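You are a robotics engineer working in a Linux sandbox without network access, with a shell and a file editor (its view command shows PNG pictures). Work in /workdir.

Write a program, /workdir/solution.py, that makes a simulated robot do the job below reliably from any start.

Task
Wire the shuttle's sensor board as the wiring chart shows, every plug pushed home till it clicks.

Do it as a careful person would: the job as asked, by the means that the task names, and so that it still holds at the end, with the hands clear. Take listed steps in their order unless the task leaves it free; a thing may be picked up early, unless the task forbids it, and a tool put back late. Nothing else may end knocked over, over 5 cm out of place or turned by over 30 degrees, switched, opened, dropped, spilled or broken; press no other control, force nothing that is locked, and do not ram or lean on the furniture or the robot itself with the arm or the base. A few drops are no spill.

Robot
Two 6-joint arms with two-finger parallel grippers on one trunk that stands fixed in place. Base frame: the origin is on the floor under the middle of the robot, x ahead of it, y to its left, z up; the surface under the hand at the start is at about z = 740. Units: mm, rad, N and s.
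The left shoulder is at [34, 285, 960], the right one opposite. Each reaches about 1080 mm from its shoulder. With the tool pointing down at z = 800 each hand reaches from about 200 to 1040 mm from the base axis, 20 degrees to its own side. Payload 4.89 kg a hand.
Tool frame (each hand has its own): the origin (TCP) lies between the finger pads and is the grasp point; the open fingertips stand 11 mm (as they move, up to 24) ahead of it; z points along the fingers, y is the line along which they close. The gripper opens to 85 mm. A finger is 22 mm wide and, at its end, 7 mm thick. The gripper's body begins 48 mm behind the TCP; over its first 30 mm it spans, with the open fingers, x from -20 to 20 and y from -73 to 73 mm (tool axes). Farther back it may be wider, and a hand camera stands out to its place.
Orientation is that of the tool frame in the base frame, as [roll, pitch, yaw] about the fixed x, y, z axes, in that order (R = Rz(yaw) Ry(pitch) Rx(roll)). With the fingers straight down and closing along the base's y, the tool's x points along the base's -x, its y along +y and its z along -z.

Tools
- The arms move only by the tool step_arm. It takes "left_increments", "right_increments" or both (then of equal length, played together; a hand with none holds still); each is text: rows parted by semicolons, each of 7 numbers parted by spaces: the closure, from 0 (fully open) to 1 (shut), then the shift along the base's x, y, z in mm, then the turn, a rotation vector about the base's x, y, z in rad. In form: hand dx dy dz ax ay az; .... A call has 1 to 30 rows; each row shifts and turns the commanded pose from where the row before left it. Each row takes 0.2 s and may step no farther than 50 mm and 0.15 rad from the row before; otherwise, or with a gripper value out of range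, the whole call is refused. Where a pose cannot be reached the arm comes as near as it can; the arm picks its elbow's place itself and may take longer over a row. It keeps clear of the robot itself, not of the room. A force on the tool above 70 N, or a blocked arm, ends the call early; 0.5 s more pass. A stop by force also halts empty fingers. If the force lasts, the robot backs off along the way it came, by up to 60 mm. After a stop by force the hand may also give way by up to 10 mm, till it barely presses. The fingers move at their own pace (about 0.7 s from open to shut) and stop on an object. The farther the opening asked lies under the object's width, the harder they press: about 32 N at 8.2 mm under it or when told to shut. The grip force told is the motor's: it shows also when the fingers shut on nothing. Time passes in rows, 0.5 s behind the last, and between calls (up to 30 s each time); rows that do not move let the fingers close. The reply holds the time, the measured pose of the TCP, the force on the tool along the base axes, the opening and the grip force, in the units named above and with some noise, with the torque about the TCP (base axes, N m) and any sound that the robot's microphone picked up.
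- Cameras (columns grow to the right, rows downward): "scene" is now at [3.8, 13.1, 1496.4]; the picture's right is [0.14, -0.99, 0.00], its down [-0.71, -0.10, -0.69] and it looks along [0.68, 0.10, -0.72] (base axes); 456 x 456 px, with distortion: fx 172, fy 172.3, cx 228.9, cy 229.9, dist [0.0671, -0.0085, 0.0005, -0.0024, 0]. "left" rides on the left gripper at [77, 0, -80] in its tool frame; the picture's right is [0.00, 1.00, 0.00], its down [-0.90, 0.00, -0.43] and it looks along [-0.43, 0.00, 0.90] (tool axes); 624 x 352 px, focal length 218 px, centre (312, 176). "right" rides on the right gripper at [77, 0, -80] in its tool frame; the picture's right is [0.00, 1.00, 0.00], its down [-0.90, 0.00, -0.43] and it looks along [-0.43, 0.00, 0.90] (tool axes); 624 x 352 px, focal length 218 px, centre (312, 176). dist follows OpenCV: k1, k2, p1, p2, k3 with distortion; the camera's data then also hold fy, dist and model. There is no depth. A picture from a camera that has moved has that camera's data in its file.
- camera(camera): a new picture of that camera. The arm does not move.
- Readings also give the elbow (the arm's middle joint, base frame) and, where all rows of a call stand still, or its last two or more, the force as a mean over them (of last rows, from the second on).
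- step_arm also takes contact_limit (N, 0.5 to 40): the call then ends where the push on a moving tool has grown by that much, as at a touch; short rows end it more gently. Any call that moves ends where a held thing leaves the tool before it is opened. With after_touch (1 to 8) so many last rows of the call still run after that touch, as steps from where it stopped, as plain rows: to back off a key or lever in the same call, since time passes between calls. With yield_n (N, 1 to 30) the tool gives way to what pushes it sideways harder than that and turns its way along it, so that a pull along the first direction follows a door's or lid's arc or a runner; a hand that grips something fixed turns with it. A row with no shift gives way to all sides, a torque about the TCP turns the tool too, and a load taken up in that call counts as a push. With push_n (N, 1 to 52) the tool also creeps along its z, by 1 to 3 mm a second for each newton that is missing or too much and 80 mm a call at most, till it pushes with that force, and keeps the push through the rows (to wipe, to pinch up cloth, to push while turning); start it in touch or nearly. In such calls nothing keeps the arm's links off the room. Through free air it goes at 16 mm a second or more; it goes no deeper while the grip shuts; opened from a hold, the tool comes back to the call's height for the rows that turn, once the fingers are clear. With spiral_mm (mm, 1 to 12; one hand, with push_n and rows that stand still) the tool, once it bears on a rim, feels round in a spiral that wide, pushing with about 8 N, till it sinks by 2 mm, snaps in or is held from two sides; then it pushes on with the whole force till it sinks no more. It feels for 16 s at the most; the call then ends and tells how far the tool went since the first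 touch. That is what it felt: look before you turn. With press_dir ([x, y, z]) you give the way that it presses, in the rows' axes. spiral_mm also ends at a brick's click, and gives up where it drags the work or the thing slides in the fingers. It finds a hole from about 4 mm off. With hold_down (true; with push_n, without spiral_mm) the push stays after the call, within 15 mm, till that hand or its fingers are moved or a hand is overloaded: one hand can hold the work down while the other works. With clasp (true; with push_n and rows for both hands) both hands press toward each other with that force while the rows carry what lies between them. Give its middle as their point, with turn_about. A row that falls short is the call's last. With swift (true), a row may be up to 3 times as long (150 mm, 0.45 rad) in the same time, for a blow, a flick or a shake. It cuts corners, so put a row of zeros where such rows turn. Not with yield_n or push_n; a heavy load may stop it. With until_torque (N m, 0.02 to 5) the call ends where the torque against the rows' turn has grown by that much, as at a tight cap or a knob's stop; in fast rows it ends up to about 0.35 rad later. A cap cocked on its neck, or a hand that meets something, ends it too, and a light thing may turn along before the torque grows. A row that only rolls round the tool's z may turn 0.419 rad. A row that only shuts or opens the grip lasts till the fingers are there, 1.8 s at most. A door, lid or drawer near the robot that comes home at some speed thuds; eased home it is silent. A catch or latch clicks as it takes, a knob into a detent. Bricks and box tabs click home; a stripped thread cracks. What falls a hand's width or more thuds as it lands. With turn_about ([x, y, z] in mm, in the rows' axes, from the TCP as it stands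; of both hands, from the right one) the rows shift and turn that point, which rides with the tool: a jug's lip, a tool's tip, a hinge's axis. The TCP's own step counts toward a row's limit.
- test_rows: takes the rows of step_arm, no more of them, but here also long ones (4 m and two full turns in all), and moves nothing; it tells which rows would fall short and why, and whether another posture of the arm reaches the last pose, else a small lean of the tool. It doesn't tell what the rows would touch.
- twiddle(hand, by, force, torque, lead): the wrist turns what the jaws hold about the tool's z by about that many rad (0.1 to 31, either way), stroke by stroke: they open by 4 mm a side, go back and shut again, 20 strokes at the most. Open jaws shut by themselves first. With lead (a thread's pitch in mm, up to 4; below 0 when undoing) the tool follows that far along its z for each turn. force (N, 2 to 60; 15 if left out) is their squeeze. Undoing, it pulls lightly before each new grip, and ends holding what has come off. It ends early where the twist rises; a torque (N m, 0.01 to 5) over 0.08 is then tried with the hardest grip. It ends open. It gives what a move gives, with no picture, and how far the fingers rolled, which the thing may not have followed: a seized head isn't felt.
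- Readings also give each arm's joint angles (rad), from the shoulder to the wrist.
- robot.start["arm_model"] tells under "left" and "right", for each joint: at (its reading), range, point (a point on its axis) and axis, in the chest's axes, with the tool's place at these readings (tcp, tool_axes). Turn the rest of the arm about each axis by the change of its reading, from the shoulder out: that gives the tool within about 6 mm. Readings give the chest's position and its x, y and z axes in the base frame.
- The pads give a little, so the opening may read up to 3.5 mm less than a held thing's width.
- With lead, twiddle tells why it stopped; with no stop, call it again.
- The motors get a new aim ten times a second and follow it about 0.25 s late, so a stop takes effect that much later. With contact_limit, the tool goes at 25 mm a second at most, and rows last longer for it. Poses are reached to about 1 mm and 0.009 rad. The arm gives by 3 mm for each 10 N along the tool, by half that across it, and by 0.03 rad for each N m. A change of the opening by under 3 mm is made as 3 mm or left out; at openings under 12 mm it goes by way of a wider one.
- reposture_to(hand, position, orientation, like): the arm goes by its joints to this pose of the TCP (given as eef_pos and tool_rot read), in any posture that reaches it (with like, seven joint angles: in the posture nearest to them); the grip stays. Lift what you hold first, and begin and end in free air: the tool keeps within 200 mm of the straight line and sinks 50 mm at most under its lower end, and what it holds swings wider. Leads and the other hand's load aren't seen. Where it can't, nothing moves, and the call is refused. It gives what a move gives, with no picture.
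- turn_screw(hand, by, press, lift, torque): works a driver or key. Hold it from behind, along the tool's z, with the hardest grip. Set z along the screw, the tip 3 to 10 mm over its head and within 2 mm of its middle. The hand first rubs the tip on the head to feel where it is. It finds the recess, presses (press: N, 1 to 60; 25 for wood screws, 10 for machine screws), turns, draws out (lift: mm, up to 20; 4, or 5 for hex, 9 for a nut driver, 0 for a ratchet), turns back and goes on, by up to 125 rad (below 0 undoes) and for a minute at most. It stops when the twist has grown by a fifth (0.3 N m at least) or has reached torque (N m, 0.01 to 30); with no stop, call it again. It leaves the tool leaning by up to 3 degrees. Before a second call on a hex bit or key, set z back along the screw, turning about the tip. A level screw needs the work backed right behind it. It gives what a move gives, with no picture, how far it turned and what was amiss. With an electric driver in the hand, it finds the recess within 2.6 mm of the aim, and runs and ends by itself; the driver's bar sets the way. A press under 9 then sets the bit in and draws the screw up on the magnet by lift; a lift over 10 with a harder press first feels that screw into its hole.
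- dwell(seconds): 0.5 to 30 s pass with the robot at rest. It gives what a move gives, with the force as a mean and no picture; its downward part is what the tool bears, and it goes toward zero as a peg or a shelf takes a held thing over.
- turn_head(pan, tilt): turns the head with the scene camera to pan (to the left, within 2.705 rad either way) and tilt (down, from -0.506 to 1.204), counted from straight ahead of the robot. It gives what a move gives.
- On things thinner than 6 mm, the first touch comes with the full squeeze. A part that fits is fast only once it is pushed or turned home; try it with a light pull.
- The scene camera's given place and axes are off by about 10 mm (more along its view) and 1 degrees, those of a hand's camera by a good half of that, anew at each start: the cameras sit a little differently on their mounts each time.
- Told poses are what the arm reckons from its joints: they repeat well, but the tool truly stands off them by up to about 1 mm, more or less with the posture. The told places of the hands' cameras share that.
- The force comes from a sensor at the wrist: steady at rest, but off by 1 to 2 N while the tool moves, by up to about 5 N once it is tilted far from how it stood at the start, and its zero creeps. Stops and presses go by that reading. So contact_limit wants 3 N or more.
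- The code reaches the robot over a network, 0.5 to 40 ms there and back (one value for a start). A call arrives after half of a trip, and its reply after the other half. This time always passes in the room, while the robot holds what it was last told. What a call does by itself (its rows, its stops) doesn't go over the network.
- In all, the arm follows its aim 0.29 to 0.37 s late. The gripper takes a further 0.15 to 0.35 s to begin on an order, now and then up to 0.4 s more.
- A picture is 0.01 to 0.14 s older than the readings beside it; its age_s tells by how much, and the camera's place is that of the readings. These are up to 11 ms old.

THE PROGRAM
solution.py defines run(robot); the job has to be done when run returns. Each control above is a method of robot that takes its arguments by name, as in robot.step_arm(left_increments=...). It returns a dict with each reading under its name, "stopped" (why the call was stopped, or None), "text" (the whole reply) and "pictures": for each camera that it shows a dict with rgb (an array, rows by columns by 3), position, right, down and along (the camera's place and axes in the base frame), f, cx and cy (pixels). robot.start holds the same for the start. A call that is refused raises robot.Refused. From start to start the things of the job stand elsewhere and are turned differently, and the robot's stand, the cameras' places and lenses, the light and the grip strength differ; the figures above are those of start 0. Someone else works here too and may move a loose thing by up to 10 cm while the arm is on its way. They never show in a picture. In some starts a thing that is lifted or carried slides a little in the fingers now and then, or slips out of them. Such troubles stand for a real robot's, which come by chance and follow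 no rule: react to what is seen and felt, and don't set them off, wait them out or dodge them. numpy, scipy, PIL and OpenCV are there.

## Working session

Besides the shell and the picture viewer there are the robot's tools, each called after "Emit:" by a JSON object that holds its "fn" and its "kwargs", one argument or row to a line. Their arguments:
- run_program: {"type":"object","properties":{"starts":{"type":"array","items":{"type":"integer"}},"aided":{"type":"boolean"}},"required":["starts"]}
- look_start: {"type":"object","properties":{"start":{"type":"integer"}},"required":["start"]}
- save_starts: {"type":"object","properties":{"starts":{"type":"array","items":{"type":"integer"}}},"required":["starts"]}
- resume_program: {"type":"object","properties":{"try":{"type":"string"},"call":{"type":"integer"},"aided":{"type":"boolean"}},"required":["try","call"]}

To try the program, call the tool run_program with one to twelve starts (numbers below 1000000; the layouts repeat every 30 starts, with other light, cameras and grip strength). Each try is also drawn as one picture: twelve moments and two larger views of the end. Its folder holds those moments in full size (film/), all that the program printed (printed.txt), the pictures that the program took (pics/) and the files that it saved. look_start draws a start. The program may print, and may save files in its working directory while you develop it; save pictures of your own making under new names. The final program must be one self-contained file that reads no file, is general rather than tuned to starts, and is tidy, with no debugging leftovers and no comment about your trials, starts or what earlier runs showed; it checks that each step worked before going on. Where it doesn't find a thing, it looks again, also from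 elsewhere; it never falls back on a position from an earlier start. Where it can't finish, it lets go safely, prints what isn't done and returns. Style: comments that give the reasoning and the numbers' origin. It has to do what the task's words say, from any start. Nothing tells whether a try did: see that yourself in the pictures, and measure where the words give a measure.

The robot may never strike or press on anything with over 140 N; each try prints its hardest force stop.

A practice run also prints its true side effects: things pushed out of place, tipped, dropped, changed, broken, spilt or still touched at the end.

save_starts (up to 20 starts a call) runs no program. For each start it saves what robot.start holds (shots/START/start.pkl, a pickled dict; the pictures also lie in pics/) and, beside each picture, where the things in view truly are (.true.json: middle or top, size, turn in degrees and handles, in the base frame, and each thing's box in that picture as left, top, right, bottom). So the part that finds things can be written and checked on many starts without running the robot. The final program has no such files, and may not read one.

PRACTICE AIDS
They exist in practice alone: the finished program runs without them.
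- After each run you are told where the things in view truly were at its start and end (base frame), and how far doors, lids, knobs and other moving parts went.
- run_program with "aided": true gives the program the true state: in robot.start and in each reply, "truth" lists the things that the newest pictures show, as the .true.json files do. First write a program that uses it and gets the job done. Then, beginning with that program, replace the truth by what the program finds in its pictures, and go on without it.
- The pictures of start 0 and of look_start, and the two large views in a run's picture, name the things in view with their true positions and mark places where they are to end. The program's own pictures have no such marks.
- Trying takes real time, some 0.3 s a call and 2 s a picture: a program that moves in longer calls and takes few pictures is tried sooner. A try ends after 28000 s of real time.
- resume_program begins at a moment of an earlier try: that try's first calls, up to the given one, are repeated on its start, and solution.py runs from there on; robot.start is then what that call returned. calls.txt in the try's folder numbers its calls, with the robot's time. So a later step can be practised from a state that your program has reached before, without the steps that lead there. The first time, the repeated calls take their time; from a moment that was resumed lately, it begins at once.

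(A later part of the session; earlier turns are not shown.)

```bash
cd /workdir && cat src/60_job.py | sed -n 1,520p
```

```text
# ---------------------------------------------------------------- handling the leads

GRIP_TILT = 0.2             # keeps the hand's body off the board while a plug goes in
KNUCKLES = (66.0, 20.0, 90.0)   # the hand's half width and half depth, and how far over the tips that is
UPRIGHT_FROM = 72.0         # the u from which the hand needn't lean away from the sensors
NEAR_HOLD = 80.0            # held this near its plug, a cord carries it; from farther it dangles and kinks
FAR_HOLD = 170.0            # as far from its plug as a cord is ever held for a lift
HANDS_APART = 300.0         # leaves room for the two cameras, which stand out towards each other
WRIST_TURN = 2.3            # how far the wrist safely turns either way
SEATED = PLUG_TIP - 12.5    # u of the middle of a plug's body when it is home
SIDEWAYS = 420.0            # how far to the side of its port a plugged lead reaches, less 15 mm of slack
SOCKET_OPENING = 26.0       # clears a seated plug by 5 mm, and its neighbours by 12
TIME_LIMIT = 3300.0         # s, some three times what the job takes
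OVER_CORDS = 2 * CORD_RADIUS + 0.8  # the height at which the fingertips pass over a cord on the table


class Lead:
    """A row of the chart: the lead's colour and the v of its two sockets."""

    def __init__(self, colour, port, sensor):
        self.colour, self.port, self.sensor = colour, port, sensor
        self.side = 1 if sensor > port else -1
        self.lane = None        # where its left and right plug are to lie before it is plugged in
        self.lifted = False
        self.times_laid = 0     # in its lane
        self.plugged = set()    # the v of the sockets that it is in
        self.failures = []      # spots at which taking or sweeping it came to nothing
        self.crowded = []       # spots at which a cord was seen or felt right beside its plug

    def forget(self):
        self.failures, self.crowded = [], []


def among(spot, spots):
    return any(spot.distance(other) < 10 for other in spots)


class Hold:
    """A way to take a plug or a cord.

    The fingertips reach depth mm past its axis, and the hand leans away from the board by lean.
    """

    def __init__(self, spot, radius, opening, depth, lean=0.0, tilt=0.0):
        self.spot, self.radius, self.opening = spot, radius, opening
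        self.depth, self.lean, self.tilt = depth, lean, tilt
        self.on_plug = radius == PLUG_RADIUS
        self.firm = self.on_plug and depth > 2.9
        # A thing that points at the robot is held back to front.
        self.flip = np.pi * (abs(spot.yaw) > WRIST_TURN)

    def fits(self, width):
        # The pads give, so the opening may read a little less than the thing's width.
        return 13.5 < width < 17.5 if self.on_plug else 0.8 < width < 6.5

    def at(self, spot, lean=0.0):
        """The same hold, with the thing at another spot."""
        moved = copy.copy(self)
        moved.spot, moved.lean = spot, lean
        return moved

    def clearance(self):
        """How far the open fingertips' lowest edge is over the table while the thing lies on it."""
        return (self.radius - self.depth - PAD_HALF_WIDTH * np.sin(self.tilt)
                - (self.opening / 2 + PAD_THICKNESS) * np.sin(self.lean))

    def pose(self, board, lift=0.0, back=0.0):
        """The hand's pose with the held thing lift mm over the table, drawn back along the fingers."""
        yaw = wrap(self.spot.yaw + self.flip)
        angles = board.yaw + yaw, self.tilt, -np.sign(yaw) * self.lean
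        axis = board.point(self.spot.u, self.spot.v, TABLE_Z + self.radius + lift)
        return np.r_[axis - (finger_reach(16.0) - self.depth + back) * tool_axes(*angles)[:, 2], angles]


def set_openings(openings, rows=1):
    for arm, opening in openings.items():
        arm.opening = opening
    play({arm: np.zeros((rows, 6)) for arm in openings})


def let_go(holds):
    """Opens the fingers and leaves them round the things for 2 s, in which these stop rolling."""
    if holds:
        set_openings({arm: hold.opening for arm, hold in holds.items()}, rows=10)
        move({arm: [arm.aim - np.r_[40 * arm.axes[:, 2], 0, 0, 0]] for arm in holds}, stride=15)


class Wiring:
    """The job.

    The cords are springy, a plug's shoulder hooks any cord that it is dragged across, and a nudged
    lead may roll off the table. So the leads are first lifted by both ends, topmost first, into lanes
    on their sensors' side. Then they are plugged in, the front lane first: the loop that a lead
    makes swings outward, where by then no loose lead is left.
    """

    def __init__(self, robot):
        self.arms = [Arm(robot, "left"), Arm(robot, "right")]
        self.board, self.edges, self.leads = None, None, []

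    # ------------------------------------------------------------ looking

    def arm_for(self, *poses):
        """The arm that reaches all the poses best; the other one gets out of its way."""
        other, arm = sorted(self.arms, key=lambda arm: min(map(arm.reaches, poses)))
        other.rest()
        return arm

    def views_from_above(self, vs):
        """From here each arm's camera sees from the sockets to the table's front edge."""
        if self.arms[0].reply["time"] > TIME_LIMIT:
            raise Unfinished("the leads will not come right")
        for arm in vs:
            arm.opening = FULL_OPENING
        hop({arm: self.board.pose(165, v, 970) for arm, v in vs.items()})
        return [arm.look() for arm in vs]

    def table_near(self, v):
        table = Table(self.board, self.views_from_above({self.arm_for(self.board.pose(165, v, 970)): v}), self.edges)
        dbg_table(table)
        return table

    def whole_table(self):
        """The table from four places, or from four more if a loose plug is not seen from those."""
        views = []
        for places in (((130, -480), (440, -170)), ((590, -20), (285, -325))):
            views += [view for vs in places for view in self.views_from_above(dict(zip(self.arms, vs)))]
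            self.edges = self.edges or Table(self.board, views).edges()
            table = Table(self.board, views, self.edges)
            if all(len(table.plugs[lead.colour]) + len(lead.plugged) >= 2 for lead in self.leads):
                break
        dbg_table(table)
        return table

    # ------------------------------------------------------------ where a lead can be taken

    def from_edge(self, spot):
        front, right, left = self.edges
        return min(front - spot.u, spot.v - right, left - spot.v)

    def lean_needed(self, spot, arms):
        """How far one of these hands must lean to reach the spot and keep 4 mm off the sensors, or None."""
        if self.from_edge(spot) <= 2:
            return None
        beside = max(spot.v - self.board.sensors[0], self.board.sensors[-1] - spot.v) > 125
        width, depth, height = KNUCKLES
        for lean in (0.0, 0.1, 0.15, 0.2, 0.25, 0.3, 0.35):
            bulge = (abs(np.sin(spot.yaw)) * (width * np.cos(lean) - height * np.sin(lean))
                     + abs(np.cos(spot.yaw)) * depth)
            # A finger must not come down on the base plate, nor the camera face the board.
            clear = (spot.u > max(bulge + 4, PLATE_EDGE + (7 if lean > 0.22 else 20))
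                     and (spot.u > 110 or abs(spot.yaw) < WRIST_TURN))
            pose = Hold(spot, 0.0, 0.0, 0.0, lean).pose(self.board)
            if (beside or clear) and any(arm.reaches(pose) > 5 for arm in arms):
                return lean
        return None

    def obstacles(self, table, lead, plug=None):
        """What lies higher than a cord, and the other leads' cords."""
        cords = table.other_cords(lead.colour)
        raised = np.zeros_like(cords)
        for v in (v for other in self.leads for v in other.plugged):
            raised |= np.hypot(table.U, table.V - v) < 125
        # A cord leaves its socket 50 mm up, where the hand is some 10 mm wider than at its tips.
        raised = cv2.dilate((raised & cords).astype(np.uint8), np.ones((21, 21), np.uint8)) > 0
        return table.other_plugs(plug) | raised, cords

    def plug_hold(self, table, lead, plug, arms, margin=2, tilt=0.0):
        """A firm hold if the plug lies flat and free, a shallow one over cords beside it, or None."""
        lean = self.lean_needed(plug, arms) if plug.score and not among(plug, lead.failures) else None
        if lean is None:
            return None
        high, cords = self.obstacles(table, lead, plug)
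        opening = 22.0 if lean else 24.0
        size = PAD_HALF_WIDTH + margin, PAD_HALF_WIDTH + margin, opening / 2 + PAD_THICKNESS + margin
        if table.touches(high, plug, *size) or table.touches(cords, plug, 10, 10, 4):
            return None
        # The fingertips' lowest edge stays a mm over the table, or over the cords.
        floor = 1.0
        if among(plug, lead.crowded) or table.touches(cords, plug, *size) or table.touches(cords, plug, 20, 28, 7):
            floor, tilt = OVER_CORDS, 0.0
        depth = Hold(plug, PLUG_RADIUS, opening, 0.0, lean, tilt).clearance() - floor
        return Hold(plug, PLUG_RADIUS, opening, depth, lean, tilt) if depth > 1.5 else None

    def cord_hold(self, table, lead, near, arms, within, margin=2):
        """A hold on the free stretch of cord that is nearest to a spot and points its way, or None."""
        high, cords = self.obstacles(table, lead)
        size = 12 + margin, 12 + margin, 15 + margin
        for spot in sorted(table.cord_spots(lead.colour), key=near.distance):
            if spot.distance(near) > within:
                break
            if np.cos(spot.yaw - near.yaw) < 0:
                spot = spot.turned(np.pi)
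            # Where the cord rises to a socket, the fingers would miss it.
            lean = self.lean_needed(spot, arms)
            if (lean is None or among(spot, lead.failures) or table.touches(high, spot, *size)
                    or any(np.hypot(spot.u, spot.v - v) < 160 for v in lead.plugged)):
                continue
            hold = Hold(spot, CORD_RADIUS, 16.0, 0.0, lean)
            # From a plug on the base plate it comes down through the air, over any other cord.
            if lean <= 0.3 and table.comes_off_plate(lead.colour, spot):
                hold.depth = hold.clearance() - OVER_CORDS
                return hold
            # On the table it is too thin for fingers that lean more than slightly.
            if lean <= 0.1 and not table.touches(cords, spot, *size):
                hold.depth = CORD_RADIUS - 0.6 - 10 * lean
                return hold
        return None

    def end_hold(self, table, lead, end, arms, within, margin=2):
        """A hold on an end of a lead, by its plug if that can be had."""
        return (self.plug_hold(table, lead, end, arms, margin)
                or self.cord_hold(table, lead, end, arms, within, margin))

    # ------------------------------------------------------------ single actions

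    def check_hold(self, arm, lead, hold):
        """What a close look makes of a planned hold: the thing may have rolled or been moved."""
        table = Table(self.board, [arm.look()], self.edges)
        plugs = [plug for plug in table.plugs[lead.colour] if plug.distance(hold.spot) < 120]
        if hold.on_plug and plugs:
            if not hold.firm and not hold.lean:
                # From close by, the fingers may hide the cord that was seen beside the plug.
                lead.crowded.append(hold.spot)
            found = (self.plug_hold(table, lead, plugs[0], [arm], 0, hold.tilt)
                     or self.cord_hold(table, lead, plugs[0], [arm], 100))
        else:
            found = self.cord_hold(table, lead, hold.spot, [arm], 60, 0)
        dbg('take', lead.colour, hold, '->', found)
        if not found or abs(wrap(found.spot.yaw - hold.spot.yaw)) > 0.7:
            return None
        found.flip = hold.flip
        return found

    def descend(self, holds):
        """Lowers the open fingers round the things; the arms that met something on the way."""
        for arm, hold in holds.items():
            arm.opening = hold.opening
        move({arm: [hold.pose(self.board, back=22)] for arm, hold in holds.items()})
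        for arm in holds:
            arm.trim()
        poses = {arm: hold.pose(self.board) for arm, hold in holds.items()}
        if stopped := move({arm: [pose] for arm, pose in poses.items()}, stride=4, contact_limit=5):
            dbg('touched', stopped[:40], [arm.position - pose[:3] for arm, pose in poses.items()])
            # A touch within the last mm is the table's.
            if blocked := [arm for arm, pose in poses.items() if arm.position[2] > pose[2] + 1.2]:
                return [arm for arm in blocked if f"{arm.name} hand" in stopped] or blocked
            move({arm: [hold.pose(self.board, back=0.8)] for arm, hold in holds.items()})
        return []

    def take(self, plans, firm=False):
        """Grips each arm's lead by its planned hold, all at once; the holds as made, or None.

        A lead's free end often rolls when the other end is gripped or let go, so a hand that has
        got hold keeps it while the other tries again.
        """
        plans, held = dict(plans), {}
        for _ in range(5):
            for arm, (_, hold) in plans.items():
                arm.opening = hold.opening
            hop({arm: hold.pose(self.board, back=80) for arm, (_, hold) in plans.items()})
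            found = {arm: self.check_hold(arm, *plan) for arm, plan in plans.items()}
            if refused := [arm for arm, hold in found.items() if not hold or (firm and not hold.firm)]:
                for arm in refused:
                    lead, hold = plans[arm]
                    (lead.crowded if found[arm] and found[arm].on_plug else lead.failures).append(hold.spot)
                break
            # Only what lies right under the hand is seen well enough, and is known to lie still.
            moved = any(hold.spot.distance(plans[arm][1].spot) > 12 for arm, hold in found.items())
            plans = {arm: (plans[arm][0], hold) for arm, hold in found.items()}
            if moved:
                continue
            if not (failed := self.descend(found)):
                set_openings(dict.fromkeys(found, 0.0))
                failed = [arm for arm, hold in found.items() if not hold.fits(arm.width)]
                held.update({arm: hold for arm, hold in found.items() if arm not in failed})
            if not failed:
                return held
            dbg('GRIP FAILED', [(arm.opening, arm.width) for arm in failed])
            # The next try is a shallower one, or one farther along the cord.
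            for lead, hold in map(plans.get, failed):
                (lead.crowded if hold.firm and not among(hold.spot, lead.crowded) else lead.failures).append(hold.spot)
            plans = {arm: plan for arm, plan in plans.items() if arm not in held}
            let_go({arm: found[arm] for arm in plans})
        else:
            for lead, hold in plans.values():
                lead.failures.append(hold.spot)
        let_go(held)
        return None

    def carry(self, holds, goals, lift, sway=0.0):
        """Lifts what the arms hold and sets it down at their goals, or where the pull on it grows.

        The hands go sway mm to the left as they rise, and back as they come down.
        """
        there = {arm: hold.at(goals[arm], self.lean_needed(goals[arm], [arm]) or 0.0) for arm, hold in holds.items()}
        aside = np.r_[sway * self.board.left, 0, 0, 0]
        stopped = move({arm: [hold.pose(self.board, lift) + aside, there[arm].pose(self.board, lift) + aside]
                        for arm, hold in holds.items()}, stride=10, contact_limit=8)
        dbg('carried', list(goals.values()), sway or '', stopped, [arm.width for arm in holds])
        self.set_down(there, -aside)

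    def set_down(self, holds, aside=0.0):
        """Lowers what the arms hold till it or the fingertips all but touch the table, and lets go."""
        move({arm: [np.r_[arm.aim[:2], hold.pose(self.board, max(0.5, 1.0 - hold.clearance()))[2], arm.aim[3:]] + aside]
              for arm, hold in holds.items()}, stride=5, contact_limit=5)
        let_go(holds)

    def sweep(self, spot):
        """Pushes what lies at the spot away from the board with the sides of the fingers.

        Closing along the board, the hand is slim enough to get right in front of the sensors.
        """
        dbg('sweep', spot)

        def pose(u, height):
            fingers = Hold(Spot(u, spot.v, 0.0), 0.0, 12.0, -PAD_HALF_WIDTH * np.sin(0.25), tilt=0.25)
            return fingers.pose(self.board, height)

        # The fingers come down behind it, but no nearer than 7 mm to the sockets' faces.
        start, off_plate = max(spot.u - 28, 18.0), PLATE_EDGE + PAD_HALF_WIDTH + 3
        height = PLATE_HEIGHT + 1.5 if start < off_plate else 1.5
        arm = self.arm_for(pose(start, height))
        arm.opening = 12.0
        hop({arm: pose(start, 26.0)})
        arm.trim()
        if not arm.move(pose(start, height), stride=4, contact_limit=5):
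            past = max(start, off_plate)
            arm.move(pose(past, height), pose(past + 8, 1.5), pose(max(past + 20, UPRIGHT_FROM), 1.5),
                     stride=2, contact_limit=10)
        arm.shift(40 * UP, stride=15)

    def free_spot(self, table, lead, end):
        """A clear place near an end of a lead where it could lie instead."""
        front, right, left = self.edges
        room = ndimage.distance_transform_edt(table.seen & ~np.logical_or(*self.obstacles(table, lead, end)))
        allowed = ((table.U > UPRIGHT_FROM + 20) & (table.U < front - 70)
                   & (table.V > right + 60) & (table.V < left - 60))
        for v in lead.plugged:
            allowed &= np.hypot(table.U, table.V - v) < LEAD_LENGTH - 50
        if not lead.plugged:
            # Near the board, the arm that is to lift this end reaches 140 mm past the robot's middle.
            side = np.sign(end.v - max(table.ends(lead.colour), key=end.distance).v)
            allowed &= side * (table.V + self.board.origin[1]) > -140
        # The hand must not cross a cord on its way down from a socket.
        for v in (v for other in self.leads if other is not lead for v in other.plugged):
            allowed &= (table.V - v) * (end.v - v) > 0
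        merit = np.minimum(room, 45) - 0.15 * np.abs(np.hypot(table.U - end.u, table.V - end.v) - 40)
        cell = np.unravel_index(np.where(allowed, merit, -np.inf).argmax(), room.shape)
        return table.U[cell], table.V[cell]

    def shift_end(self, lead, hold, goal):
        arm = self.arm_for(hold.pose(self.board), hold.at(goal).pose(self.board))
        if held := self.take({arm: (lead, hold)}):
            self.carry(held, {arm: goal}, 25)

    def haul_in(self, lead, hold):
        """Brings back the free half of a lead that hangs from its socket over the front edge.

        The edge is at about the lead's middle. Raised 180 mm and drawn in, that place stays within
        the cord's reach from the socket, and the plug comes up over the edge.
        """
        dbg('haul in', lead.colour, hold)
        anchor, = lead.plugged
        side = lead.side if abs(hold.spot.yaw) > WRIST_TURN else np.sign(hold.spot.yaw)
        high, goal = (Spot(120, anchor + side * v, side * np.pi / 2) for v in (160, 110))
        arm = self.arm_for(hold.pose(self.board), hold.at(goal).pose(self.board))
        if held := self.take({arm: (lead, hold)}):
            hold = held[arm]
            arm.move(hold.at(Spot(*hold.spot.at(-30), hold.spot.yaw)).pose(self.board, 30),
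                     hold.at(high).pose(self.board, 180), stride=8, contact_limit=8)
            # Coming down, the hand draws back from the plug, or the cord would curl over it.
            self.carry({arm: hold.at(goal)}, {arm: goal}, 20)

    def loosen(self, table, lead, end):
        """Moves an end of a lead that cannot be taken properly where it lies."""
        dbg('loosen', lead.colour, end)
        front, right, left = self.edges
        if hold := self.end_hold(table, lead, end, self.arms, 110 if lead.plugged else FAR_HOLD):
            if lead.plugged and not end.score and end.u > front - 15:
                return self.haul_in(lead, hold)
            u, v = self.free_spot(table, lead, end)
            yaw = np.clip(hold.spot.yaw, -1.7, 1.7) if hold.on_plug else hold.spot.yaw
            return self.shift_end(lead, hold, Spot(hold.spot.u + u - end.u, hold.spot.v + v - end.v, yaw))
        high, _ = self.obstacles(table, lead, end)
        for spot in (Spot(*end.at(along), 0.0) for along in (-3, -45, -90)):
            if 20 < spot.u < UPRIGHT_FROM and not (among(spot, lead.failures) or table.touches(high, spot, 0, 40, 15)):
                lead.failures.append(spot)
                return self.sweep(spot)
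        # The end follows a pull along the cord: from the other end, unless that is plugged in.
        far = end if lead.plugged else max(table.ends(lead.colour), key=end.distance)
        if not (hold := self.end_hold(table, lead, far, self.arms, LEAD_LENGTH)):
            return lead.forget()
        # Where the table has no room left for a pull, the cord is stiff enough for a push.
        room = min(far.v - right, left - far.v) - 50
        u, v = hold.spot.at(min(room, 90) if room > 30 and not lead.plugged else -70)
        self.shift_end(lead, hold, Spot(np.clip(u, UPRIGHT_FROM + 20, front - 80), v, hold.spot.yaw))

    def before_socket(self, hold, u, v, lift=0.0):
        """The hand's pose with the held plug u mm before the socket at v, and lift mm higher than that."""
        return hold.at(Spot(u, v, 0.0)).pose(self.board, self.board.origin[2] - TABLE_Z - PLUG_RADIUS + lift)

    def push(self, arm, hold, v):
        """Pushes the held plug into its socket; whether it came up against something.

        The catch takes some 14 N; the arm's give lets the force grow gently beyond the seat.
        """
        arm.clicks = 0
        stopped = arm.move(self.before_socket(hold, SEATED - 11, v), stride=1.5, contact_limit=20)
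        dbg('pushed', round(v), arm.clicks, arm.position - self.before_socket(hold, SEATED, v)[:3], arm.force, bool(stopped))
        return bool(stopped) or arm.force @ self.board.inward < -10

    def leave_socket(self, arm):
        set_openings({arm: SOCKET_OPENING})
        arm.shift(50 * UP - 10 * self.board.inward, stride=15)

    def seat(self, arm, hold, v):
        """Pushes the held plug from right before its socket till it clicks, feeling for the hole if need be."""
        ready = arm.aim
        arm.trim()
        dbg_held(arm, self.board, v)
        self.push(arm, hold, v)
        if not arm.clicks and hold.fits(arm.width):
            arm.move(ready, stride=5)
            arm.wait(3, push_n=28, spiral_mm=6, press_dir=self.board.inward.tolist())
            arm.aim_as_measured()
            dbg('SPIRAL', v, arm.clicks, arm.position - ready[:3], arm.force)
        if not arm.clicks:
            arm.shift(-30 * self.board.inward, stride=10)
        return arm.clicks > 0

    def plug_in(self, lead, holds, sockets):
        """Plugs in the held plugs, the port's first. sockets tells the v for each arm.

        A plug that has to wait is carried along just over the table, so that the cord stays slack.
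        """
        arm, *others = sorted(holds, key=lambda arm: sockets[arm] != lead.port)
        hold, v = holds[arm], sockets[arm]
        # It travels 30 mm higher than the sockets, so that it passes over the cords that leave them.
        ways = {arm: [hold.pose(self.board, SOCKET_HEIGHT + 22), self.before_socket(hold, 95, v, 30),
                      self.before_socket(hold, PLUG_TIP + 20, v), self.before_socket(hold, PLUG_TIP + 4, v)]}
        waiting = {other: holds[other].at(Spot(lead.lane[0].u, v + SIDEWAYS * lead.side, lead.side * np.pi / 2))
                   for other in others}
        for other, there in waiting.items():
            ways[other] = [holds[other].pose(self.board, 4) - np.r_[10 * lead.side * self.board.left, 0, 0, 0],
                           *[there.pose(self.board, 4)] * 3]
        if (stopped := move(ways, stride=15)) or not self.seat(arm, hold, v):
            dbg('LOST', stopped, [arm.width for arm in holds])
            if not stopped:
                # Laid back where it was taken, it can be seen and gripped afresh.
                move({arm: way[1::-1] for arm, way in ways.items()}, stride=15, contact_limit=8)
            return self.set_down(holds)
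        lead.plugged.add(v)
        lead.forget()
        self.leave_socket(arm)
        if waiting:
            arm.rest()
            self.plug_in(lead, waiting, sockets)

    def press_home(self, v):
        """Grips the plug in the socket at v again and pushes it; whether there is one and it is home."""
        hold = Hold(Spot(SEATED, v, 0.0), PLUG_RADIUS, SOCKET_OPENING, 6.0, tilt=GRIP_TILT)
        arm = self.arm_for(self.before_socket(hold, SEATED, v))
        # A plug that stands far out takes more than one stroke.
        for _ in range(3):
            arm.opening = hold.opening
            hop({arm: self.before_socket(hold, SEATED + 2, v, 25)})
            arm.trim()
            if not arm.move(self.before_socket(hold, SEATED + 2, v), stride=4, contact_limit=5):
                set_openings({arm: 0.0})
            there = hold.fits(arm.width)
            home = there and (self.push(arm, hold, v) or arm.clicks > 0)
            dbg('press', round(v), there, home, arm.width, 'CLICK' * arm.clicks)
            self.leave_socket(arm)
            if home or not there:
                break
        return home

    # ------------------------------------------------------------ laying the leads out

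    def plan_lanes(self):
        """Puts the leads in the order in which they are plugged in, and gives each its lane.

        A plug that travels over a cord under which its own cord passes would tangle with it. So the
        inner sensors come first, and each inner plug waits on its own side of its port.
        """
        _, right, left = self.edges
        room = {1: left, -1: -right}
        self.leads.sort(key=lambda lead: (room[lead.side], abs(lead.sensor)))
        for k, lead in enumerate(self.leads):
            group = [other for other in self.leads if other.side == lead.side]
            # From just where the hand needn't lean to 100 mm off the front edge.
            behind = len(group) - 1 - group.index(lead)
            u = UPRIGHT_FROM + 23 + behind * min(90, (self.edges[0] - 98 - 95) / max(len(group) - 1, 1))
            vs = lead.side * np.arange(max(lead.side * lead.port - 20, 20), room[lead.side] - LEAD_LENGTH - 60, 5)
            # The inner plug must stay clear of the cords that will by then leave their sockets.
            taken = np.array([np.inf] + [v for other in self.leads[:k] for v in (other.port, other.sensor)])
            v = max(vs, key=lambda v: min(np.abs(taken - v).min(), 60) - 0.1 * abs(v))
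            lead.lane = [Spot(u, v, np.pi / 2), Spot(u, v + lead.side * LEAD_LENGTH, np.pi / 2)][::-lead.side]
            lead.lane[1].yaw *= -1
        dbg('lanes', {lead.colour: lead.lane for lead in self.leads})

    @staticmethod
    def in_lane(table, lead):
        plugs = table.plugs[lead.colour]
        return lead.times_laid >= 3 or (len(plugs) == 2 and all(
            abs(plug.u - goal.u) < 30 and abs(plug.v - goal.v) < 15 for plug, goal in zip(plugs, lead.lane)))

    def blockers(self, table, lead):
        """The leads that lie in this one's lane, or where the fingers come down at its ends."""
        return [other for other in self.leads if other is not lead
                and (table.touches(table.cords[other.colour], lead.lane[0], LEAD_LENGTH + PLUG_TIP, PLUG_TIP, 15)
                     or any(table.touches(table.cords[other.colour], end, 15, 15, 24) for end in lead.lane))]

    def spare_lane(self, table, lead, waiting):
        """Where a lead can lie for now, out of the way of the first one waiting, and how poor that place is."""
        front, right, left = self.edges
        us = np.arange(UPRIGHT_FROM + 3, front - 40, 6)
```

```bash
cd /workdir && cat src/60_job.py | sed -n 520,780p; cat src/dbg.py
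```

```text
        us = np.arange(UPRIGHT_FROM + 3, front - 40, 6)
        us_left, us_right, vs = (x.ravel() for x in np.meshgrid(us, us, np.arange(right + 60, left - 60 - LEAD_LENGTH, 20)))
        near = np.abs(us_left - us_right) < 110
        u, v = np.array([us_left, us_right])[:, near], vs[near]
        v = np.array([v + np.sqrt(LEAD_LENGTH ** 2 - (u[0] - u[1]) ** 2), v])
        part = np.linspace(-0.06, 1.06, 57)[:, None]
        line = u[0] + part * (u[1] - u[0]), v[0] + part * (v[1] - v[0])
        taken = table.other_cords(lead.colour) | table.outlines(
            [plug for other in self.leads if other is not lead for plug in table.plugs[other.colour]])
        room = table.read(ndimage.distance_transform_edt(~taken), *line)
        # Lying on another lead would trap it; the fingers want 22 mm at the plugs; the edge is a danger.
        cost = (np.interp(room.min(0), [3, 12, 35], [150, 20, 0])
                + np.interp(np.minimum(room[:6].min(0), room[-6:].min(0)), [14, 24, 45], [150, 15, 0])
                + np.interp(front - u.max(0), [40, 75, 100, 160], [140, 40, 10, 0]))
        for other in waiting:
            if other is not lead:
                within = (line[1] < other.lane[0].v + 50) & (line[1] > other.lane[1].v - 50)
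                in_way = (within & (np.abs(line[0] - other.lane[0].u) < 42)).any(0)
                cost += in_way * (100 if other is waiting[0] else 12 if other.side == waiting[0].side else 3)
        yaws = np.arctan2(v[0] - v[1], u[1] - u[0])
        best = None, np.inf
        for k in np.argsort(cost):
            goals = [Spot(u[0, k], v[0, k], yaws[k]), Spot(u[1, k], v[1, k], yaws[k] + np.pi)]
            leans = [self.lean_needed(goal, [arm]) for arm, goal in zip(self.arms, goals)]
            if None not in leans and cost[k] + 60 * max(leans) < best[1]:
                best = goals, cost[k] + 60 * max(leans)
            if cost[k] > best[1]:
                break
        return best

    def plan_lift(self, table, lead, waiting, within):
        """The cost of lifting a lead within so many mm of both ends, the arms' plans and its goals, or None."""
        holds = [self.end_hold(table, lead, end, [arm], within) for arm, end in zip(self.arms, table.ends(lead.colour))]
        if not all(holds) or holds[0].spot.distance(holds[1].spot) < HANDS_APART:
            return None
        goals, cost = self.spare_lane(table, lead, waiting) if self.blockers(table, lead) else (lead.lane, -30)
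        if not goals:
            return None
        cost += sum(20 * (not hold.on_plug) + 10 * (not hold.firm) for hold in holds)
        for hold, goal in zip(holds, goals):
            # Turned the long way round, an end would put a loop in its cord.
            if abs(hold.spot.yaw - goal.yaw) > np.pi:
                hold.flip = np.pi
        return cost, {arm: (lead, hold) for arm, hold in zip(self.arms, holds)}, goals

    def lift(self, lead, way, plans, goals):
        """Lifts a lead by both ends and lays it straight between the goals."""
        if not (holds := self.take(plans)):
            return
        lead.lifted = True
        lead.times_laid += goals is lead.lane
        lead.forget()
        # How much of the lead hangs beyond each hand. Along a cord that is less sure, so 10 mm are
        # added, and the hands never stretch it.
        at = [2.0 * np.hypot(way[0] - holds[arm].spot.u, way[1] - holds[arm].spot.v).argmin() for arm in self.arms]
        beyond = np.array([at[0], 2.0 * way.shape[1] - at[1]]) * [not holds[arm].on_plug for arm in self.arms]
        if beyond.any():
            beyond *= max(LEAD_LENGTH - (at[1] - at[0]) + 10, 0) / beyond.sum()
        goals = {arm: Spot(*goal.at(-back), goal.yaw) for arm, goal, back in zip(self.arms, goals, beyond)}
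        # The sagging middle and a dangling plug have to pass over the other leads. The stiff cord holds
        # that plug some 45 mm out; the hands move to above it, so that it neither drags nor curls under.
        self.carry(holds, goals, max(80, beyond.max() + 40), sway=np.maximum(beyond - 45, 0) @ [1, -1])

    def lift_off(self, table, plans):
        """Moves a plug off a lead on which it rests near the front edge; False if neither plug does.

        The grip alone can set that lead rolling, so the other hand holds it and draws it straight.
        """
        for k, (arm, helper) in enumerate((self.arms, self.arms[::-1])):
            lead, hold = plans[arm]
            for under in self.leads:
                if (under is not lead and hold.on_plug and hold.spot.u > self.edges[0] - 110
                        and table.rests_on(hold.spot, under.colour)
                        and (guard := self.end_hold(table, under, table.ends(under.colour)[1 - k], [helper], FAR_HOLD))
                        and guard.spot.distance(hold.spot) > HANDS_APART):
                    dbg('lift off', lead.colour, under.colour)
                    if holds := self.take({arm: (lead, hold), helper: (under, guard)}):
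                        self.carry(holds, {arm: Spot(*self.free_spot(table, lead, hold.spot), arm.side * np.pi / 2),
                                           helper: Spot(guard.spot.u - 10, guard.spot.v + 50 * helper.side, guard.spot.yaw)}, 25)
                    return True
        return False

    def pull_apart(self, table, pair):
        """Draws two leads that are wound round each other off to opposite sides."""
        front, right, left = self.edges
        options = []
        for leads in (pair, pair[::-1]):
            ends = [table.ends(lead.colour)[k] for k, lead in enumerate(leads)]
            holds = [self.end_hold(table, lead, end, [arm], FAR_HOLD) for arm, lead, end in zip(self.arms, leads, ends)]
            if all(holds):
                # The farther they already stand out on those sides, the less has to slide through.
                options.append((ends[0].v - ends[1].v, leads, ends, holds))
        if not options:
            return self.loosen(table, pair[0], min(table.ends(pair[0].colour), key=lambda end: end.u))
        _, leads, ends, holds = max(options, key=lambda option: option[0])
        dbg('pull apart', [lead.colour for lead in leads])
        if not (holds := self.take(dict(zip(self.arms, zip(leads, holds))))):
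            return
        others = [table.cords[lead.colour] for lead in self.leads if lead not in leads]
        room = ndimage.distance_transform_edt(~np.any(others, axis=0))
        goals = {}
        for arm, end, v in zip(self.arms, ends, (left - 60, right + 60)):
            u = max(np.arange(UPRIGHT_FROM + 10, front - 70, 5), key=lambda u: np.minimum(
                table.read(room, np.linspace(end.u, u), np.linspace(end.v, v)), 30).mean() - 0.02 * abs(u - end.u))
            goals[arm] = Spot(u, v - arm.side * holds[arm].spot.distance(end), arm.side * np.pi / 2)
        self.carry(holds, goals, 25)

    def worse_end(self, table, lead):
        """The end of a lead that is about to fall off the table, or else the one that is harder to take."""
        ends = table.ends(lead.colour)
        holds = [self.end_hold(table, lead, end, [arm], FAR_HOLD) for arm, end in zip(self.arms, ends)]
        left, right = ((self.from_edge(end) < 25, end.distance(hold.spot) if hold else np.inf)
                       for end, hold in zip(ends, holds))
        return ends[int(right > left)]

    def improve(self, table, ways, waiting):
        """Makes the next move towards the lanes; ways holds the trace of each lead."""
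        # A lead that passes under another has 2 or more points of its way covered there.
        covers = {(upper, lower): covered for upper in ways for lower in ways if upper is not lower
                  and (covered := table.covered(lower.colour, upper.colour, ways[lower])) > 1.0}
        uppers = [upper for upper, _ in covers]
        margins = {lead: min(map(self.from_edge, table.ends(lead.colour)))
                   for lead in ways if all(lead is not lower for _, lower in covers)}
        falling = [lead for lead in margins if margins[lead] < 25]
        # A lead that lies near an edge from the start goes first if there is a fair place for it:
        # one that is laid down beside it could roll against it.
        exposed = [lead for lead in margins if margins[lead] < 80 and not lead.lifted and not any(
            table.rests_on(plug, lead.colour) for other in ways if other is not lead for plug in table.plugs[other.colour])]
        due = uppers or self.blockers(table, waiting[0]) + [lead for lead in waiting if not self.blockers(table, lead)]
        movers = falling or [lead for lead in margins if lead in due]
        # The end of a lead that crosses another must not be dragged free, so there a far hold has to do.
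        plans = {lead: plan for lead in movers + exposed * (not falling)
                 if (plan := self.plan_lift(table, lead, waiting, FAR_HOLD if lead in uppers + falling else NEAR_HOLD))}
        costs = ({lead: plan[0] for lead, plan in plans.items() if lead in exposed and plan[0] < 50}
                 or {lead: plan[0] for lead, plan in plans.items() if lead in movers})
        dbg('covers', {a.colour[0] + b.colour[0]: round(float(x), 1) for (a, b), x in covers.items()},
            'movers', {lead.colour + '!' * (lead in exposed) + '!!' * (lead in falling): round(float(plans[lead][0])) if lead in plans else None for lead in movers + exposed})
        if costs:
            lead = min(costs, key=costs.get)
            _, holds, goals = plans[lead]
            if not self.lift_off(table, holds):
                self.lift(lead, ways[lead], holds, goals)
        elif movers:
            lead = min(movers, key=lambda lead: len(lead.failures))
            self.loosen(table, lead, self.worse_end(table, lead))
        else:
            self.pull_apart(table, max(covers, key=lambda pair: min(covers[pair], covers.get(pair[::-1], 0))))

    def lay_out(self):
        """Undoes all crossings, then brings the leads to their lanes, the last to be plugged in first."""
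        table = self.whole_table()
        self.plan_lanes()
        for _ in range(6 * len(self.leads)):
            ways = {lead: table.trace(lead.colour) for lead in self.leads if table.cords[lead.colour].any()}
            waiting = [lead for lead in reversed(ways) if not self.in_lane(table, lead)]
            if not waiting:
                return
            self.improve(table, ways, waiting)
            table = self.whole_table()

    # ------------------------------------------------------------ plugging in

    def loose_end(self, table, lead):
        """The end of a lead that is next to be plugged in: its plug, or where its cord is last seen."""
        if lead.plugged:
            return table.free_end(lead.colour, Spot(PLATE_EDGE, *lead.plugged, 0.0))
        return table.ends(lead.colour)[lead.side > 0]

    def connect_both(self, lead):
        """Plugs in a lead with a hand on each plug, if both can be had and each arm reaches its socket.

        That is the safer way: a free plug rolls like a wheel while the other one is turned to its socket.
        """
        table = Table(self.board, self.views_from_above({arm: end.v for arm, end in zip(self.arms, lead.lane)}), self.edges)
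        dbg_table(table)
        sockets = dict(zip(self.arms, sorted((lead.port, lead.sensor), reverse=True)))
        plans = {}
        for arm, plug in zip(self.arms, table.plugs[lead.colour]):
            # More tilt lets an arm reach some 20 mm farther, at the cost of a shallower grip.
            for tilt in (GRIP_TILT, GRIP_TILT + 0.1):
                hold = self.plug_hold(table, lead, plug, [arm], tilt=tilt)
                if hold and hold.firm and not hold.flip and arm.reaches(self.before_socket(hold, SEATED, sockets[arm])) > 14:
                    plans.setdefault(arm, (lead, hold))
        dbg('both', lead.colour, len(plans), [hold.tilt for _, hold in plans.values()])
        if len(plans) == 2 and (holds := self.take(plans, firm=True)):
            self.plug_in(lead, holds, sockets)

    def connect(self, lead, v):
        """Brings the plug for the socket at v to where one hand can take it, and plugs it in."""
        for _ in range(12):
            if v in lead.plugged:
                return
            expected = lead.port + SIDEWAYS * lead.side if v == lead.sensor else lead.lane[lead.side > 0].v
            table = self.table_near(expected)
            plugs = [plug for plug in table.plugs[lead.colour] if abs(plug.v - expected) < 200]
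            if not plugs:
                table = self.whole_table()
                if not table.cords[lead.colour].any():
                    return
            end = plugs[0] if plugs else self.loose_end(table, lead)
            hold = self.plug_hold(table, lead, end, self.arms, tilt=GRIP_TILT)
            dbg('connect', lead.colour, round(v), end, hold)
            if not hold or not hold.firm or hold.flip:
                self.loosen(table, lead, end)
                continue
            arm = self.arm_for(hold.pose(self.board), self.before_socket(hold, SEATED, v))
            if holds := self.take({arm: (lead, hold)}, firm=True):
                self.plug_in(lead, holds, {arm: v})

    def work(self):
        self.board, views = survey_board(self.arms)
        self.leads = [Lead(*row) for row in read_chart(self.arms, self.board, views)]
        self.lay_out()
        for _ in range(3):
            for lead in self.leads:
                if not lead.plugged:
                    self.connect_both(lead)
                self.connect(lead, lead.port)
                self.connect(lead, lead.sensor)
            # A brush against a cord can unlatch its plug, so each one is tried once more at the end.
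            for v, lead in sorted(((v, lead) for lead in self.leads for v in lead.plugged), key=lambda pair: pair[0]):
                if not self.press_home(v):
                    lead.plugged.remove(v)
            if all(len(lead.plugged) == 2 for lead in self.leads):
                break

    def clear_hands(self):
        """Sets down whatever is still held, and takes the hands away."""
        for arm in self.arms:
            arm.aim_as_measured()
            if not arm.opening:
                self.set_down({arm: Hold(Spot(0.0, 0.0, 0.0), PLUG_RADIUS, SOCKET_OPENING, 0.0)})
            arm.rest()

    def report(self):
        undone = [f"the {lead.colour} lead is not in its {what}" for lead in self.leads
                  for what, v in (("port", lead.port), ("sensor", lead.sensor)) if v not in lead.plugged]
        if not self.leads:
            undone = ["no lead is plugged in"]
        print("Not done: " + "; ".join(undone) + "." if undone else "Done: all plugs are home.")


def run(robot):
    job = Wiring(robot)
    try:
        job.work()
    except (Unfinished, robot.Refused) as reason:
        print("Stopped:", reason)
    finally:
        job.report()
        job.clear_hands()

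import json as _json, pickle as _pickle
np.set_printoptions(precision=3,suppress=True,linewidth=200)
_look=Arm.look
_n=[0]
def _dlook(self):
    self.wait()
    r=self.robot.camera(camera=self.name)
    v=View(r["pictures"][self.name], self.width, self.mount)
    v.truth=r.get('truth');v.n=_n[0]
    ok,png=cv2.imencode('.png',v.rgb)
    pic={k:x for k,x in r["pictures"][self.name].items() if k!='rgb'}
    _pickle.dump(dict(pic=pic,png=png,width=self.width,mount=self.mount,arm=self.name,truth=v.truth,t=self.reply['time'],aim=self.aim),open(f'v{_n[0]:03d}.pkl','wb'));_n[0]+=1
    return v
Arm.look=_dlook
_play=play
_log=open('log.txt','w')
def play(rows,**k):
    s=_play(rows,**k)
    for self,rr in rows.items():
        r=self.reply
        print(r['time'],self.name,len(rr),{a:b for a,b in k.items() if a!='press_dir'} or '','aim',self.aim.round(2),'at',r[self.name+'_eef_pos'],'F',r[self.name+'_contact_force'],'w',self.width,(s or '')[:110],r.get('heard') or '',file=_log,flush=True)
    if r.get('heard') and r['heard']!='snap': dbg('HEARD',r['time'],r['heard'])
    return s
def dbg(*a): print('#',f'v{_n[0]-1}',*a,file=_log,flush=True)
Spot.__repr__=lambda s:f'({s.u:.0f},{s.v:.0f},{s.yaw:.2f})'
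Hold.__repr__=lambda s:f'{"plug" if s.on_plug else "cord"}{s.spot}/d{s.depth:.1f}r{s.lean:.2f}'
_Tinit=Table.__init__
def _dT(self,board,views,*a,**k):
    _Tinit(self,board,views,*a,**k);self.views=views;self.b=board
    _pickle.dump((board.origin,board.yaw,board.sensors),open('board.pkl','wb'))
Table.__init__=_dT
_m=[0]
def dbg_table(T):
    g=T.b.point(T.U,T.V,748);best=np.full(T.U.shape,1e9);im=np.zeros(T.U.shape+(3,),np.uint8)
    for w in T.views:
        d=np.linalg.norm(g-w.origin,axis=2);m=(w.sample(g,w.unhidden())>0)&(d<best);im[m]=w.sample(g)[m];best[m]=d[m]
    for k,ps in T.plugs.items():
        for p in ps:
            P=lambda a:(int(round(p.at(a)[1]-T.V[0,0])),int(round(p.at(a)[0]-T.U[0,0])))
            cv2.line(im,P(36),P(48),(255,0,255),2)
    im=np.ascontiguousarray(im[70:455,::-1,::-1][:,100:1580])
    cv2.putText(im,f'm{_m[0]} v{_n[0]-1}',(5,30),0,.9,(0,255,255),2)
    cv2.imwrite(f'm{_m[0]:02d}.jpg',im);dbg('map',_m[0],{k[0]:v for k,v in T.plugs.items()});_m[0]+=1
def dbg_held(arm,b,v): pass
_work=Wiring.work
def _dwork(self):
    try: _work(self)
    finally:
        if self.edges: self.whole_table()
        out={}
        for v in (300,0,-300):
            arm=self.arm_for(self.board.pose(120,v,930));arm.opening=FULL_OPENING;hop({arm:self.board.pose(120,v,930)})
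            for t in arm.look().truth or []:
                if 'plug' in t['name']:
                    u,vv=self.board.place(np.array(t['centre']));out[t['name'][0],round(vv/10)*10]=(round(u),int(t['centre'][2]),t['tilt'])
        dbg('FINAL',len(out),{k:x for k,x in out.items() if not (x[0]<=18 and x[1]==792)})
Wiring.work=_dwork
```

```bash
cd /workdir && cat src/10_geom.py src/20_arm.py
```

```text
import copy

import cv2
import numpy as np
from scipy import ndimage, optimize, sparse
from scipy.sparse import csgraph
from scipy.spatial.transform import Rotation

UP = np.array([0.0, 0.0, 1.0])
SIDE = {"left": 1, "right": -1}

# The robot, from its description.
TABLE_Z = 740.0
CAMERA_AT = np.array([77.0, 0.0, -80.0])    # in the tool frame
CAMERA_LEAN = 0.4448                        # from the tool's z towards its -x
FULL_OPENING = 85.0
PAD_HALF_WIDTH = 11.0
PAD_THICKNESS = 7.0


# ---------------------------------------------------------------- geometry

def turn(vector):
    return Rotation.from_rotvec(vector).as_matrix()


def heading(yaw):
    return np.array([np.cos(yaw), np.sin(yaw), 0.0])


def wrap(angle):
    return (angle + np.pi) % (2 * np.pi) - np.pi


FINGERS_DOWN = np.diag([-1.0, 1.0, -1.0])


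def tool_axes(yaw, tilt, roll):
    """Fingers down, their tips swung by tilt towards yaw (away from the camera) and by roll to its left."""
    return Rotation.from_euler("ZYX", [yaw, -tilt, roll]).as_matrix() @ FINGERS_DOWN


def finger_reach(opening):
    """How far the fingertips stand ahead of the TCP: 11 mm open, 24 shut, on a circle between."""
    return 24.3 - 13.3 * (max(opening - 12.0, 0.0) / 73.0) ** 2


class View:
    """A hand camera's picture, with the camera's place corrected for its mount."""

    def __init__(self, picture, opening, mount):
        self.rgb = np.ascontiguousarray(picture["rgb"])
        self.f = picture["f"]
        # The told centre counts from the picture's corner, arrays count from the first pixel's middle.
        self.centre = np.array([picture["cx"], picture["cy"]]) - 0.5
        self.told_origin = np.array(picture["position"], float)
        self.told_axes = Rotation.from_matrix(
            np.array([picture["right"], picture["down"], picture["along"]]).T).as_matrix()
        s, c = np.sin(CAMERA_LEAN), np.cos(CAMERA_LEAN)
        self.tool = self.told_axes @ np.array([[0, 1, 0], [-c, 0, -s], [-s, 0, c]])
        self.tcp = self.told_origin - self.tool @ CAMERA_AT
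        self.opening = opening
        self.set_mount(mount)

    def set_mount(self, mount):
        """mount: the camera's true shift (mm) and turn (rad), in its own axes."""
        self.origin = self.told_origin + self.told_axes @ mount[:3]
        self.axes = self.told_axes @ turn(mount[3:])

    def project(self, points):
        local = (np.asarray(points) - self.origin) @ self.axes
        return self.centre + self.f * local[..., :2] / np.maximum(local[..., 2:], 1.0)

    def rays(self, pixels):
        flat = (np.asarray(pixels, float) - self.centre) / self.f
        return flat @ self.axes[:, :2].T + self.axes[:, 2]

    def sample(self, points, image=None):
        """The picture (or an image of its size) at a grid of points in space."""
        at = self.project(points).astype(np.float32)
        if image is None:
            return cv2.remap(self.rgb, at, None, cv2.INTER_CUBIC, borderMode=cv2.BORDER_REPLICATE)
        return cv2.remap(image, at, None, cv2.INTER_NEAREST)

    def cover(self, mask, points, margin):
        """Clears the pixels of mask that the convex hull of points hides."""
        hull = cv2.convexHull(np.clip(self.project(points), -5000, 5000).astype(np.int32))
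        cv2.fillConvexPoly(mask, hull, 0)
        cv2.polylines(mask, [hull], True, 0, 2 * margin)

    def unhidden(self, margin=4):
        """1 where the picture shows the room rather than the hand's own fingers."""
        mask = np.zeros(self.rgb.shape[:2], np.uint8)
        mask[2:-2, 2:-2] = 1
        half, tip = self.opening / 2, finger_reach(self.opening)
        # Sections through a finger: (z, half its depth, inner y, outer y).
        sections = [(tip, 11, half, half + 8), (tip - 18, 11, half, half + 12),
                    (tip - 38, 13, half, half + 14), (tip - 50, 20, half - 3, half + 26),
                    (-62, 20, 0, 75)]
        for side in (1, -1):
            for pair in zip(sections, sections[1:]):
                corners = [[sx * x, side * y, z] for z, x, *ys in pair for y in ys for sx in (1, -1)]
                self.cover(mask, self.tcp + np.array(corners) @ self.tool.T, margin)
        return mask



# ---------------------------------------------------------------- the arms

TRAVEL_Z = 880.0            # the fingertips clear the sensors' tops, 100 mm over the table


def raised(pose):
    return np.r_[pose[:2], max(pose[2], TRAVEL_Z), pose[3:]]


def play(rows, **options):
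    """Plays each arm's rows of shift and turn together; returns why they were stopped, or None."""
    texts = {f"{arm.name}_increments": ";".join(
        " ".join(f"{x:.5f}" for x in (1 - arm.opening / FULL_OPENING, *row)) for row in own)
        for arm, own in rows.items()}
    reply = next(iter(rows)).robot.step_arm(**texts, **options)
    for arm in rows:
        arm.reply = reply
        arm.clicks += (reply.get("heard") or "").count("snap")
    return reply["stopped"]


def move(ways, stride=40.0, **options):
    """Takes each arm through its poses in rows of stride mm; returns why it was stopped, or None.

    The angles change as numbers, so the wrist never takes the way round through its stop.
    """
    steps, last = [], np.array([arm.aim for arm in ways])
    for poses in zip(*ways.values()):
        change = np.array(poses, float) - last
        # Rows turn at a pace that matches their stride, up to 0.12 rad (0.15 is allowed).
        count = int(np.ceil(max(np.linalg.norm(change[:, :3], axis=1).max() / stride,
                                np.linalg.norm(change[:, 3:], axis=1).max() / min(0.12, stride / 150), 1)))
        steps += [last + change * (i + 1) / count for i in range(count)]
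        last = steps[-1]
    for first in range(0, len(steps), 30):
        rows = {arm: [arm.row_to(step[k]) for step in steps[first:first + 30]] for k, arm in enumerate(ways)}
        stopped = play(rows, **options)
        # A row that cannot be reached ends the call without a stop. A hard push gives 8 mm at most.
        if stopped or any(np.linalg.norm(arm.aim[:3] - arm.position) > 12 for arm in ways):
            for arm in ways:
                arm.aim_as_measured()
            return stopped or "fell short"
    return None


def hop(goals):
    """Takes each arm to its pose by way of a height at which nothing stands; False if it didn't get there."""
    for _ in range(2):
        if not move({arm: [raised(arm.aim), raised(pose), pose] for arm, pose in goals.items()}):
            return True
        # Drawn up and in towards its shoulder, a hand has more room and more reach.
        for arm in goals:
            arm.shift(15 * UP - 40 * heading(np.arctan2(arm.aim[1] - arm.side * 420, arm.aim[0])))
    return False


class Arm:
    """One arm. Its aim is a pose of six numbers: the TCP's x, y, z, then yaw, tilt and roll."""

    def __init__(self, robot, name):
        self.robot, self.name, self.side = robot, name, SIDE[name]
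        self.reply = robot.start
        self.opening = FULL_OPENING
        self.mount = np.zeros(6)
        self.clicks = 0
        self.aim = np.zeros(6)
        self.aim_as_measured()

    def read(self, what):
        return np.array(self.reply[f"{self.name}_{what}"], float)

    @property
    def position(self):
        return self.read("eef_pos")

    @property
    def axes(self):
        return Rotation.from_euler("xyz", self.read("tool_rot")).as_matrix()

    @property
    def width(self):
        return float(self.read("width"))

    @property
    def force(self):
        return self.read("contact_force")

    def spare_reach(self, pose):
        """By how many mm the upper arm and forearm, 817 mm together, are longer than a pose needs.

        By the arm's model they swing in an upright plane through the shoulder. The wrist lies 242 mm
        behind the TCP, 134 mm inward of that plane and, square to the tool, 100 mm beyond the forearm.
        """
        along = tool_axes(*pose[3:])[:, 2]
        wrist = pose[:3] - 242 * along - [60, self.side * 420, 960]
        outward = heading(np.arctan2(wrist[1], wrist[0]) + self.side * np.arcsin(134 / np.hypot(*wrist[:2])))
        link = np.array([-along[2], along @ outward])
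        return 817 - np.linalg.norm([wrist @ outward, wrist[2]] - 100 * link / np.linalg.norm(link))

    def reaches(self, pose):
        """The spare reach at a pose or on the way to it from above, whichever is less."""
        return min(self.spare_reach(pose), self.spare_reach(raised(pose)))

    def aim_as_measured(self):
        yaw, pitch, roll = Rotation.from_matrix(self.axes @ FINGERS_DOWN).as_euler("ZYX")
        self.aim = np.r_[self.position, self.aim[3] + wrap(yaw - self.aim[3]), -pitch, roll]

    def row_to(self, pose):
        """The row from the aim to a pose, which becomes the aim."""
        twist = Rotation.from_matrix(tool_axes(*pose[3:]) @ tool_axes(*self.aim[3:]).T).as_rotvec()
        row, self.aim = np.r_[pose[:3] - self.aim[:3], twist], pose
        return row

    def wait(self, rows=1, **options):
        return play({self: np.zeros((rows, 6))}, **options)

    def move(self, *poses, **options):
        return move({self: poses}, **options)

    def shift(self, by, **options):
        return self.move(self.aim + np.r_[by, 0, 0, 0], **options)

    def trim(self):
        """Takes out what the arm stands off its aim in free air (a stop leaves up to 2 mm)."""
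        for _ in range(2):
            error = self.aim[:3] - self.position
            twist = Rotation.from_matrix(tool_axes(*self.aim[3:]) @ self.axes.T).as_rotvec()
            # Less than the one is as near as the arm gets; more than the other, and it is held back.
            misses = np.array([np.linalg.norm(error), np.linalg.norm(twist)])
            if (misses < [0.9, 0.012]).all() or (misses > [14, 0.14]).any():
                return
            play({self: [np.r_[error, twist]]})

    def look(self):
        # The picture may be 0.14 s older than the camera's told place, so let the arm come to rest.
        self.wait()
        return View(self.robot.camera(camera=self.name)["pictures"][self.name], self.width, self.mount)

    def rest(self):
        """Up and out to the side, clear of the other arm and of its camera's view."""
        home = np.array([560.0, self.side * 520.0, 1060.0, 0.0, 0.0, 0.0])
        if np.abs(self.aim - home).max() > 1:
            hop({self: home})
```

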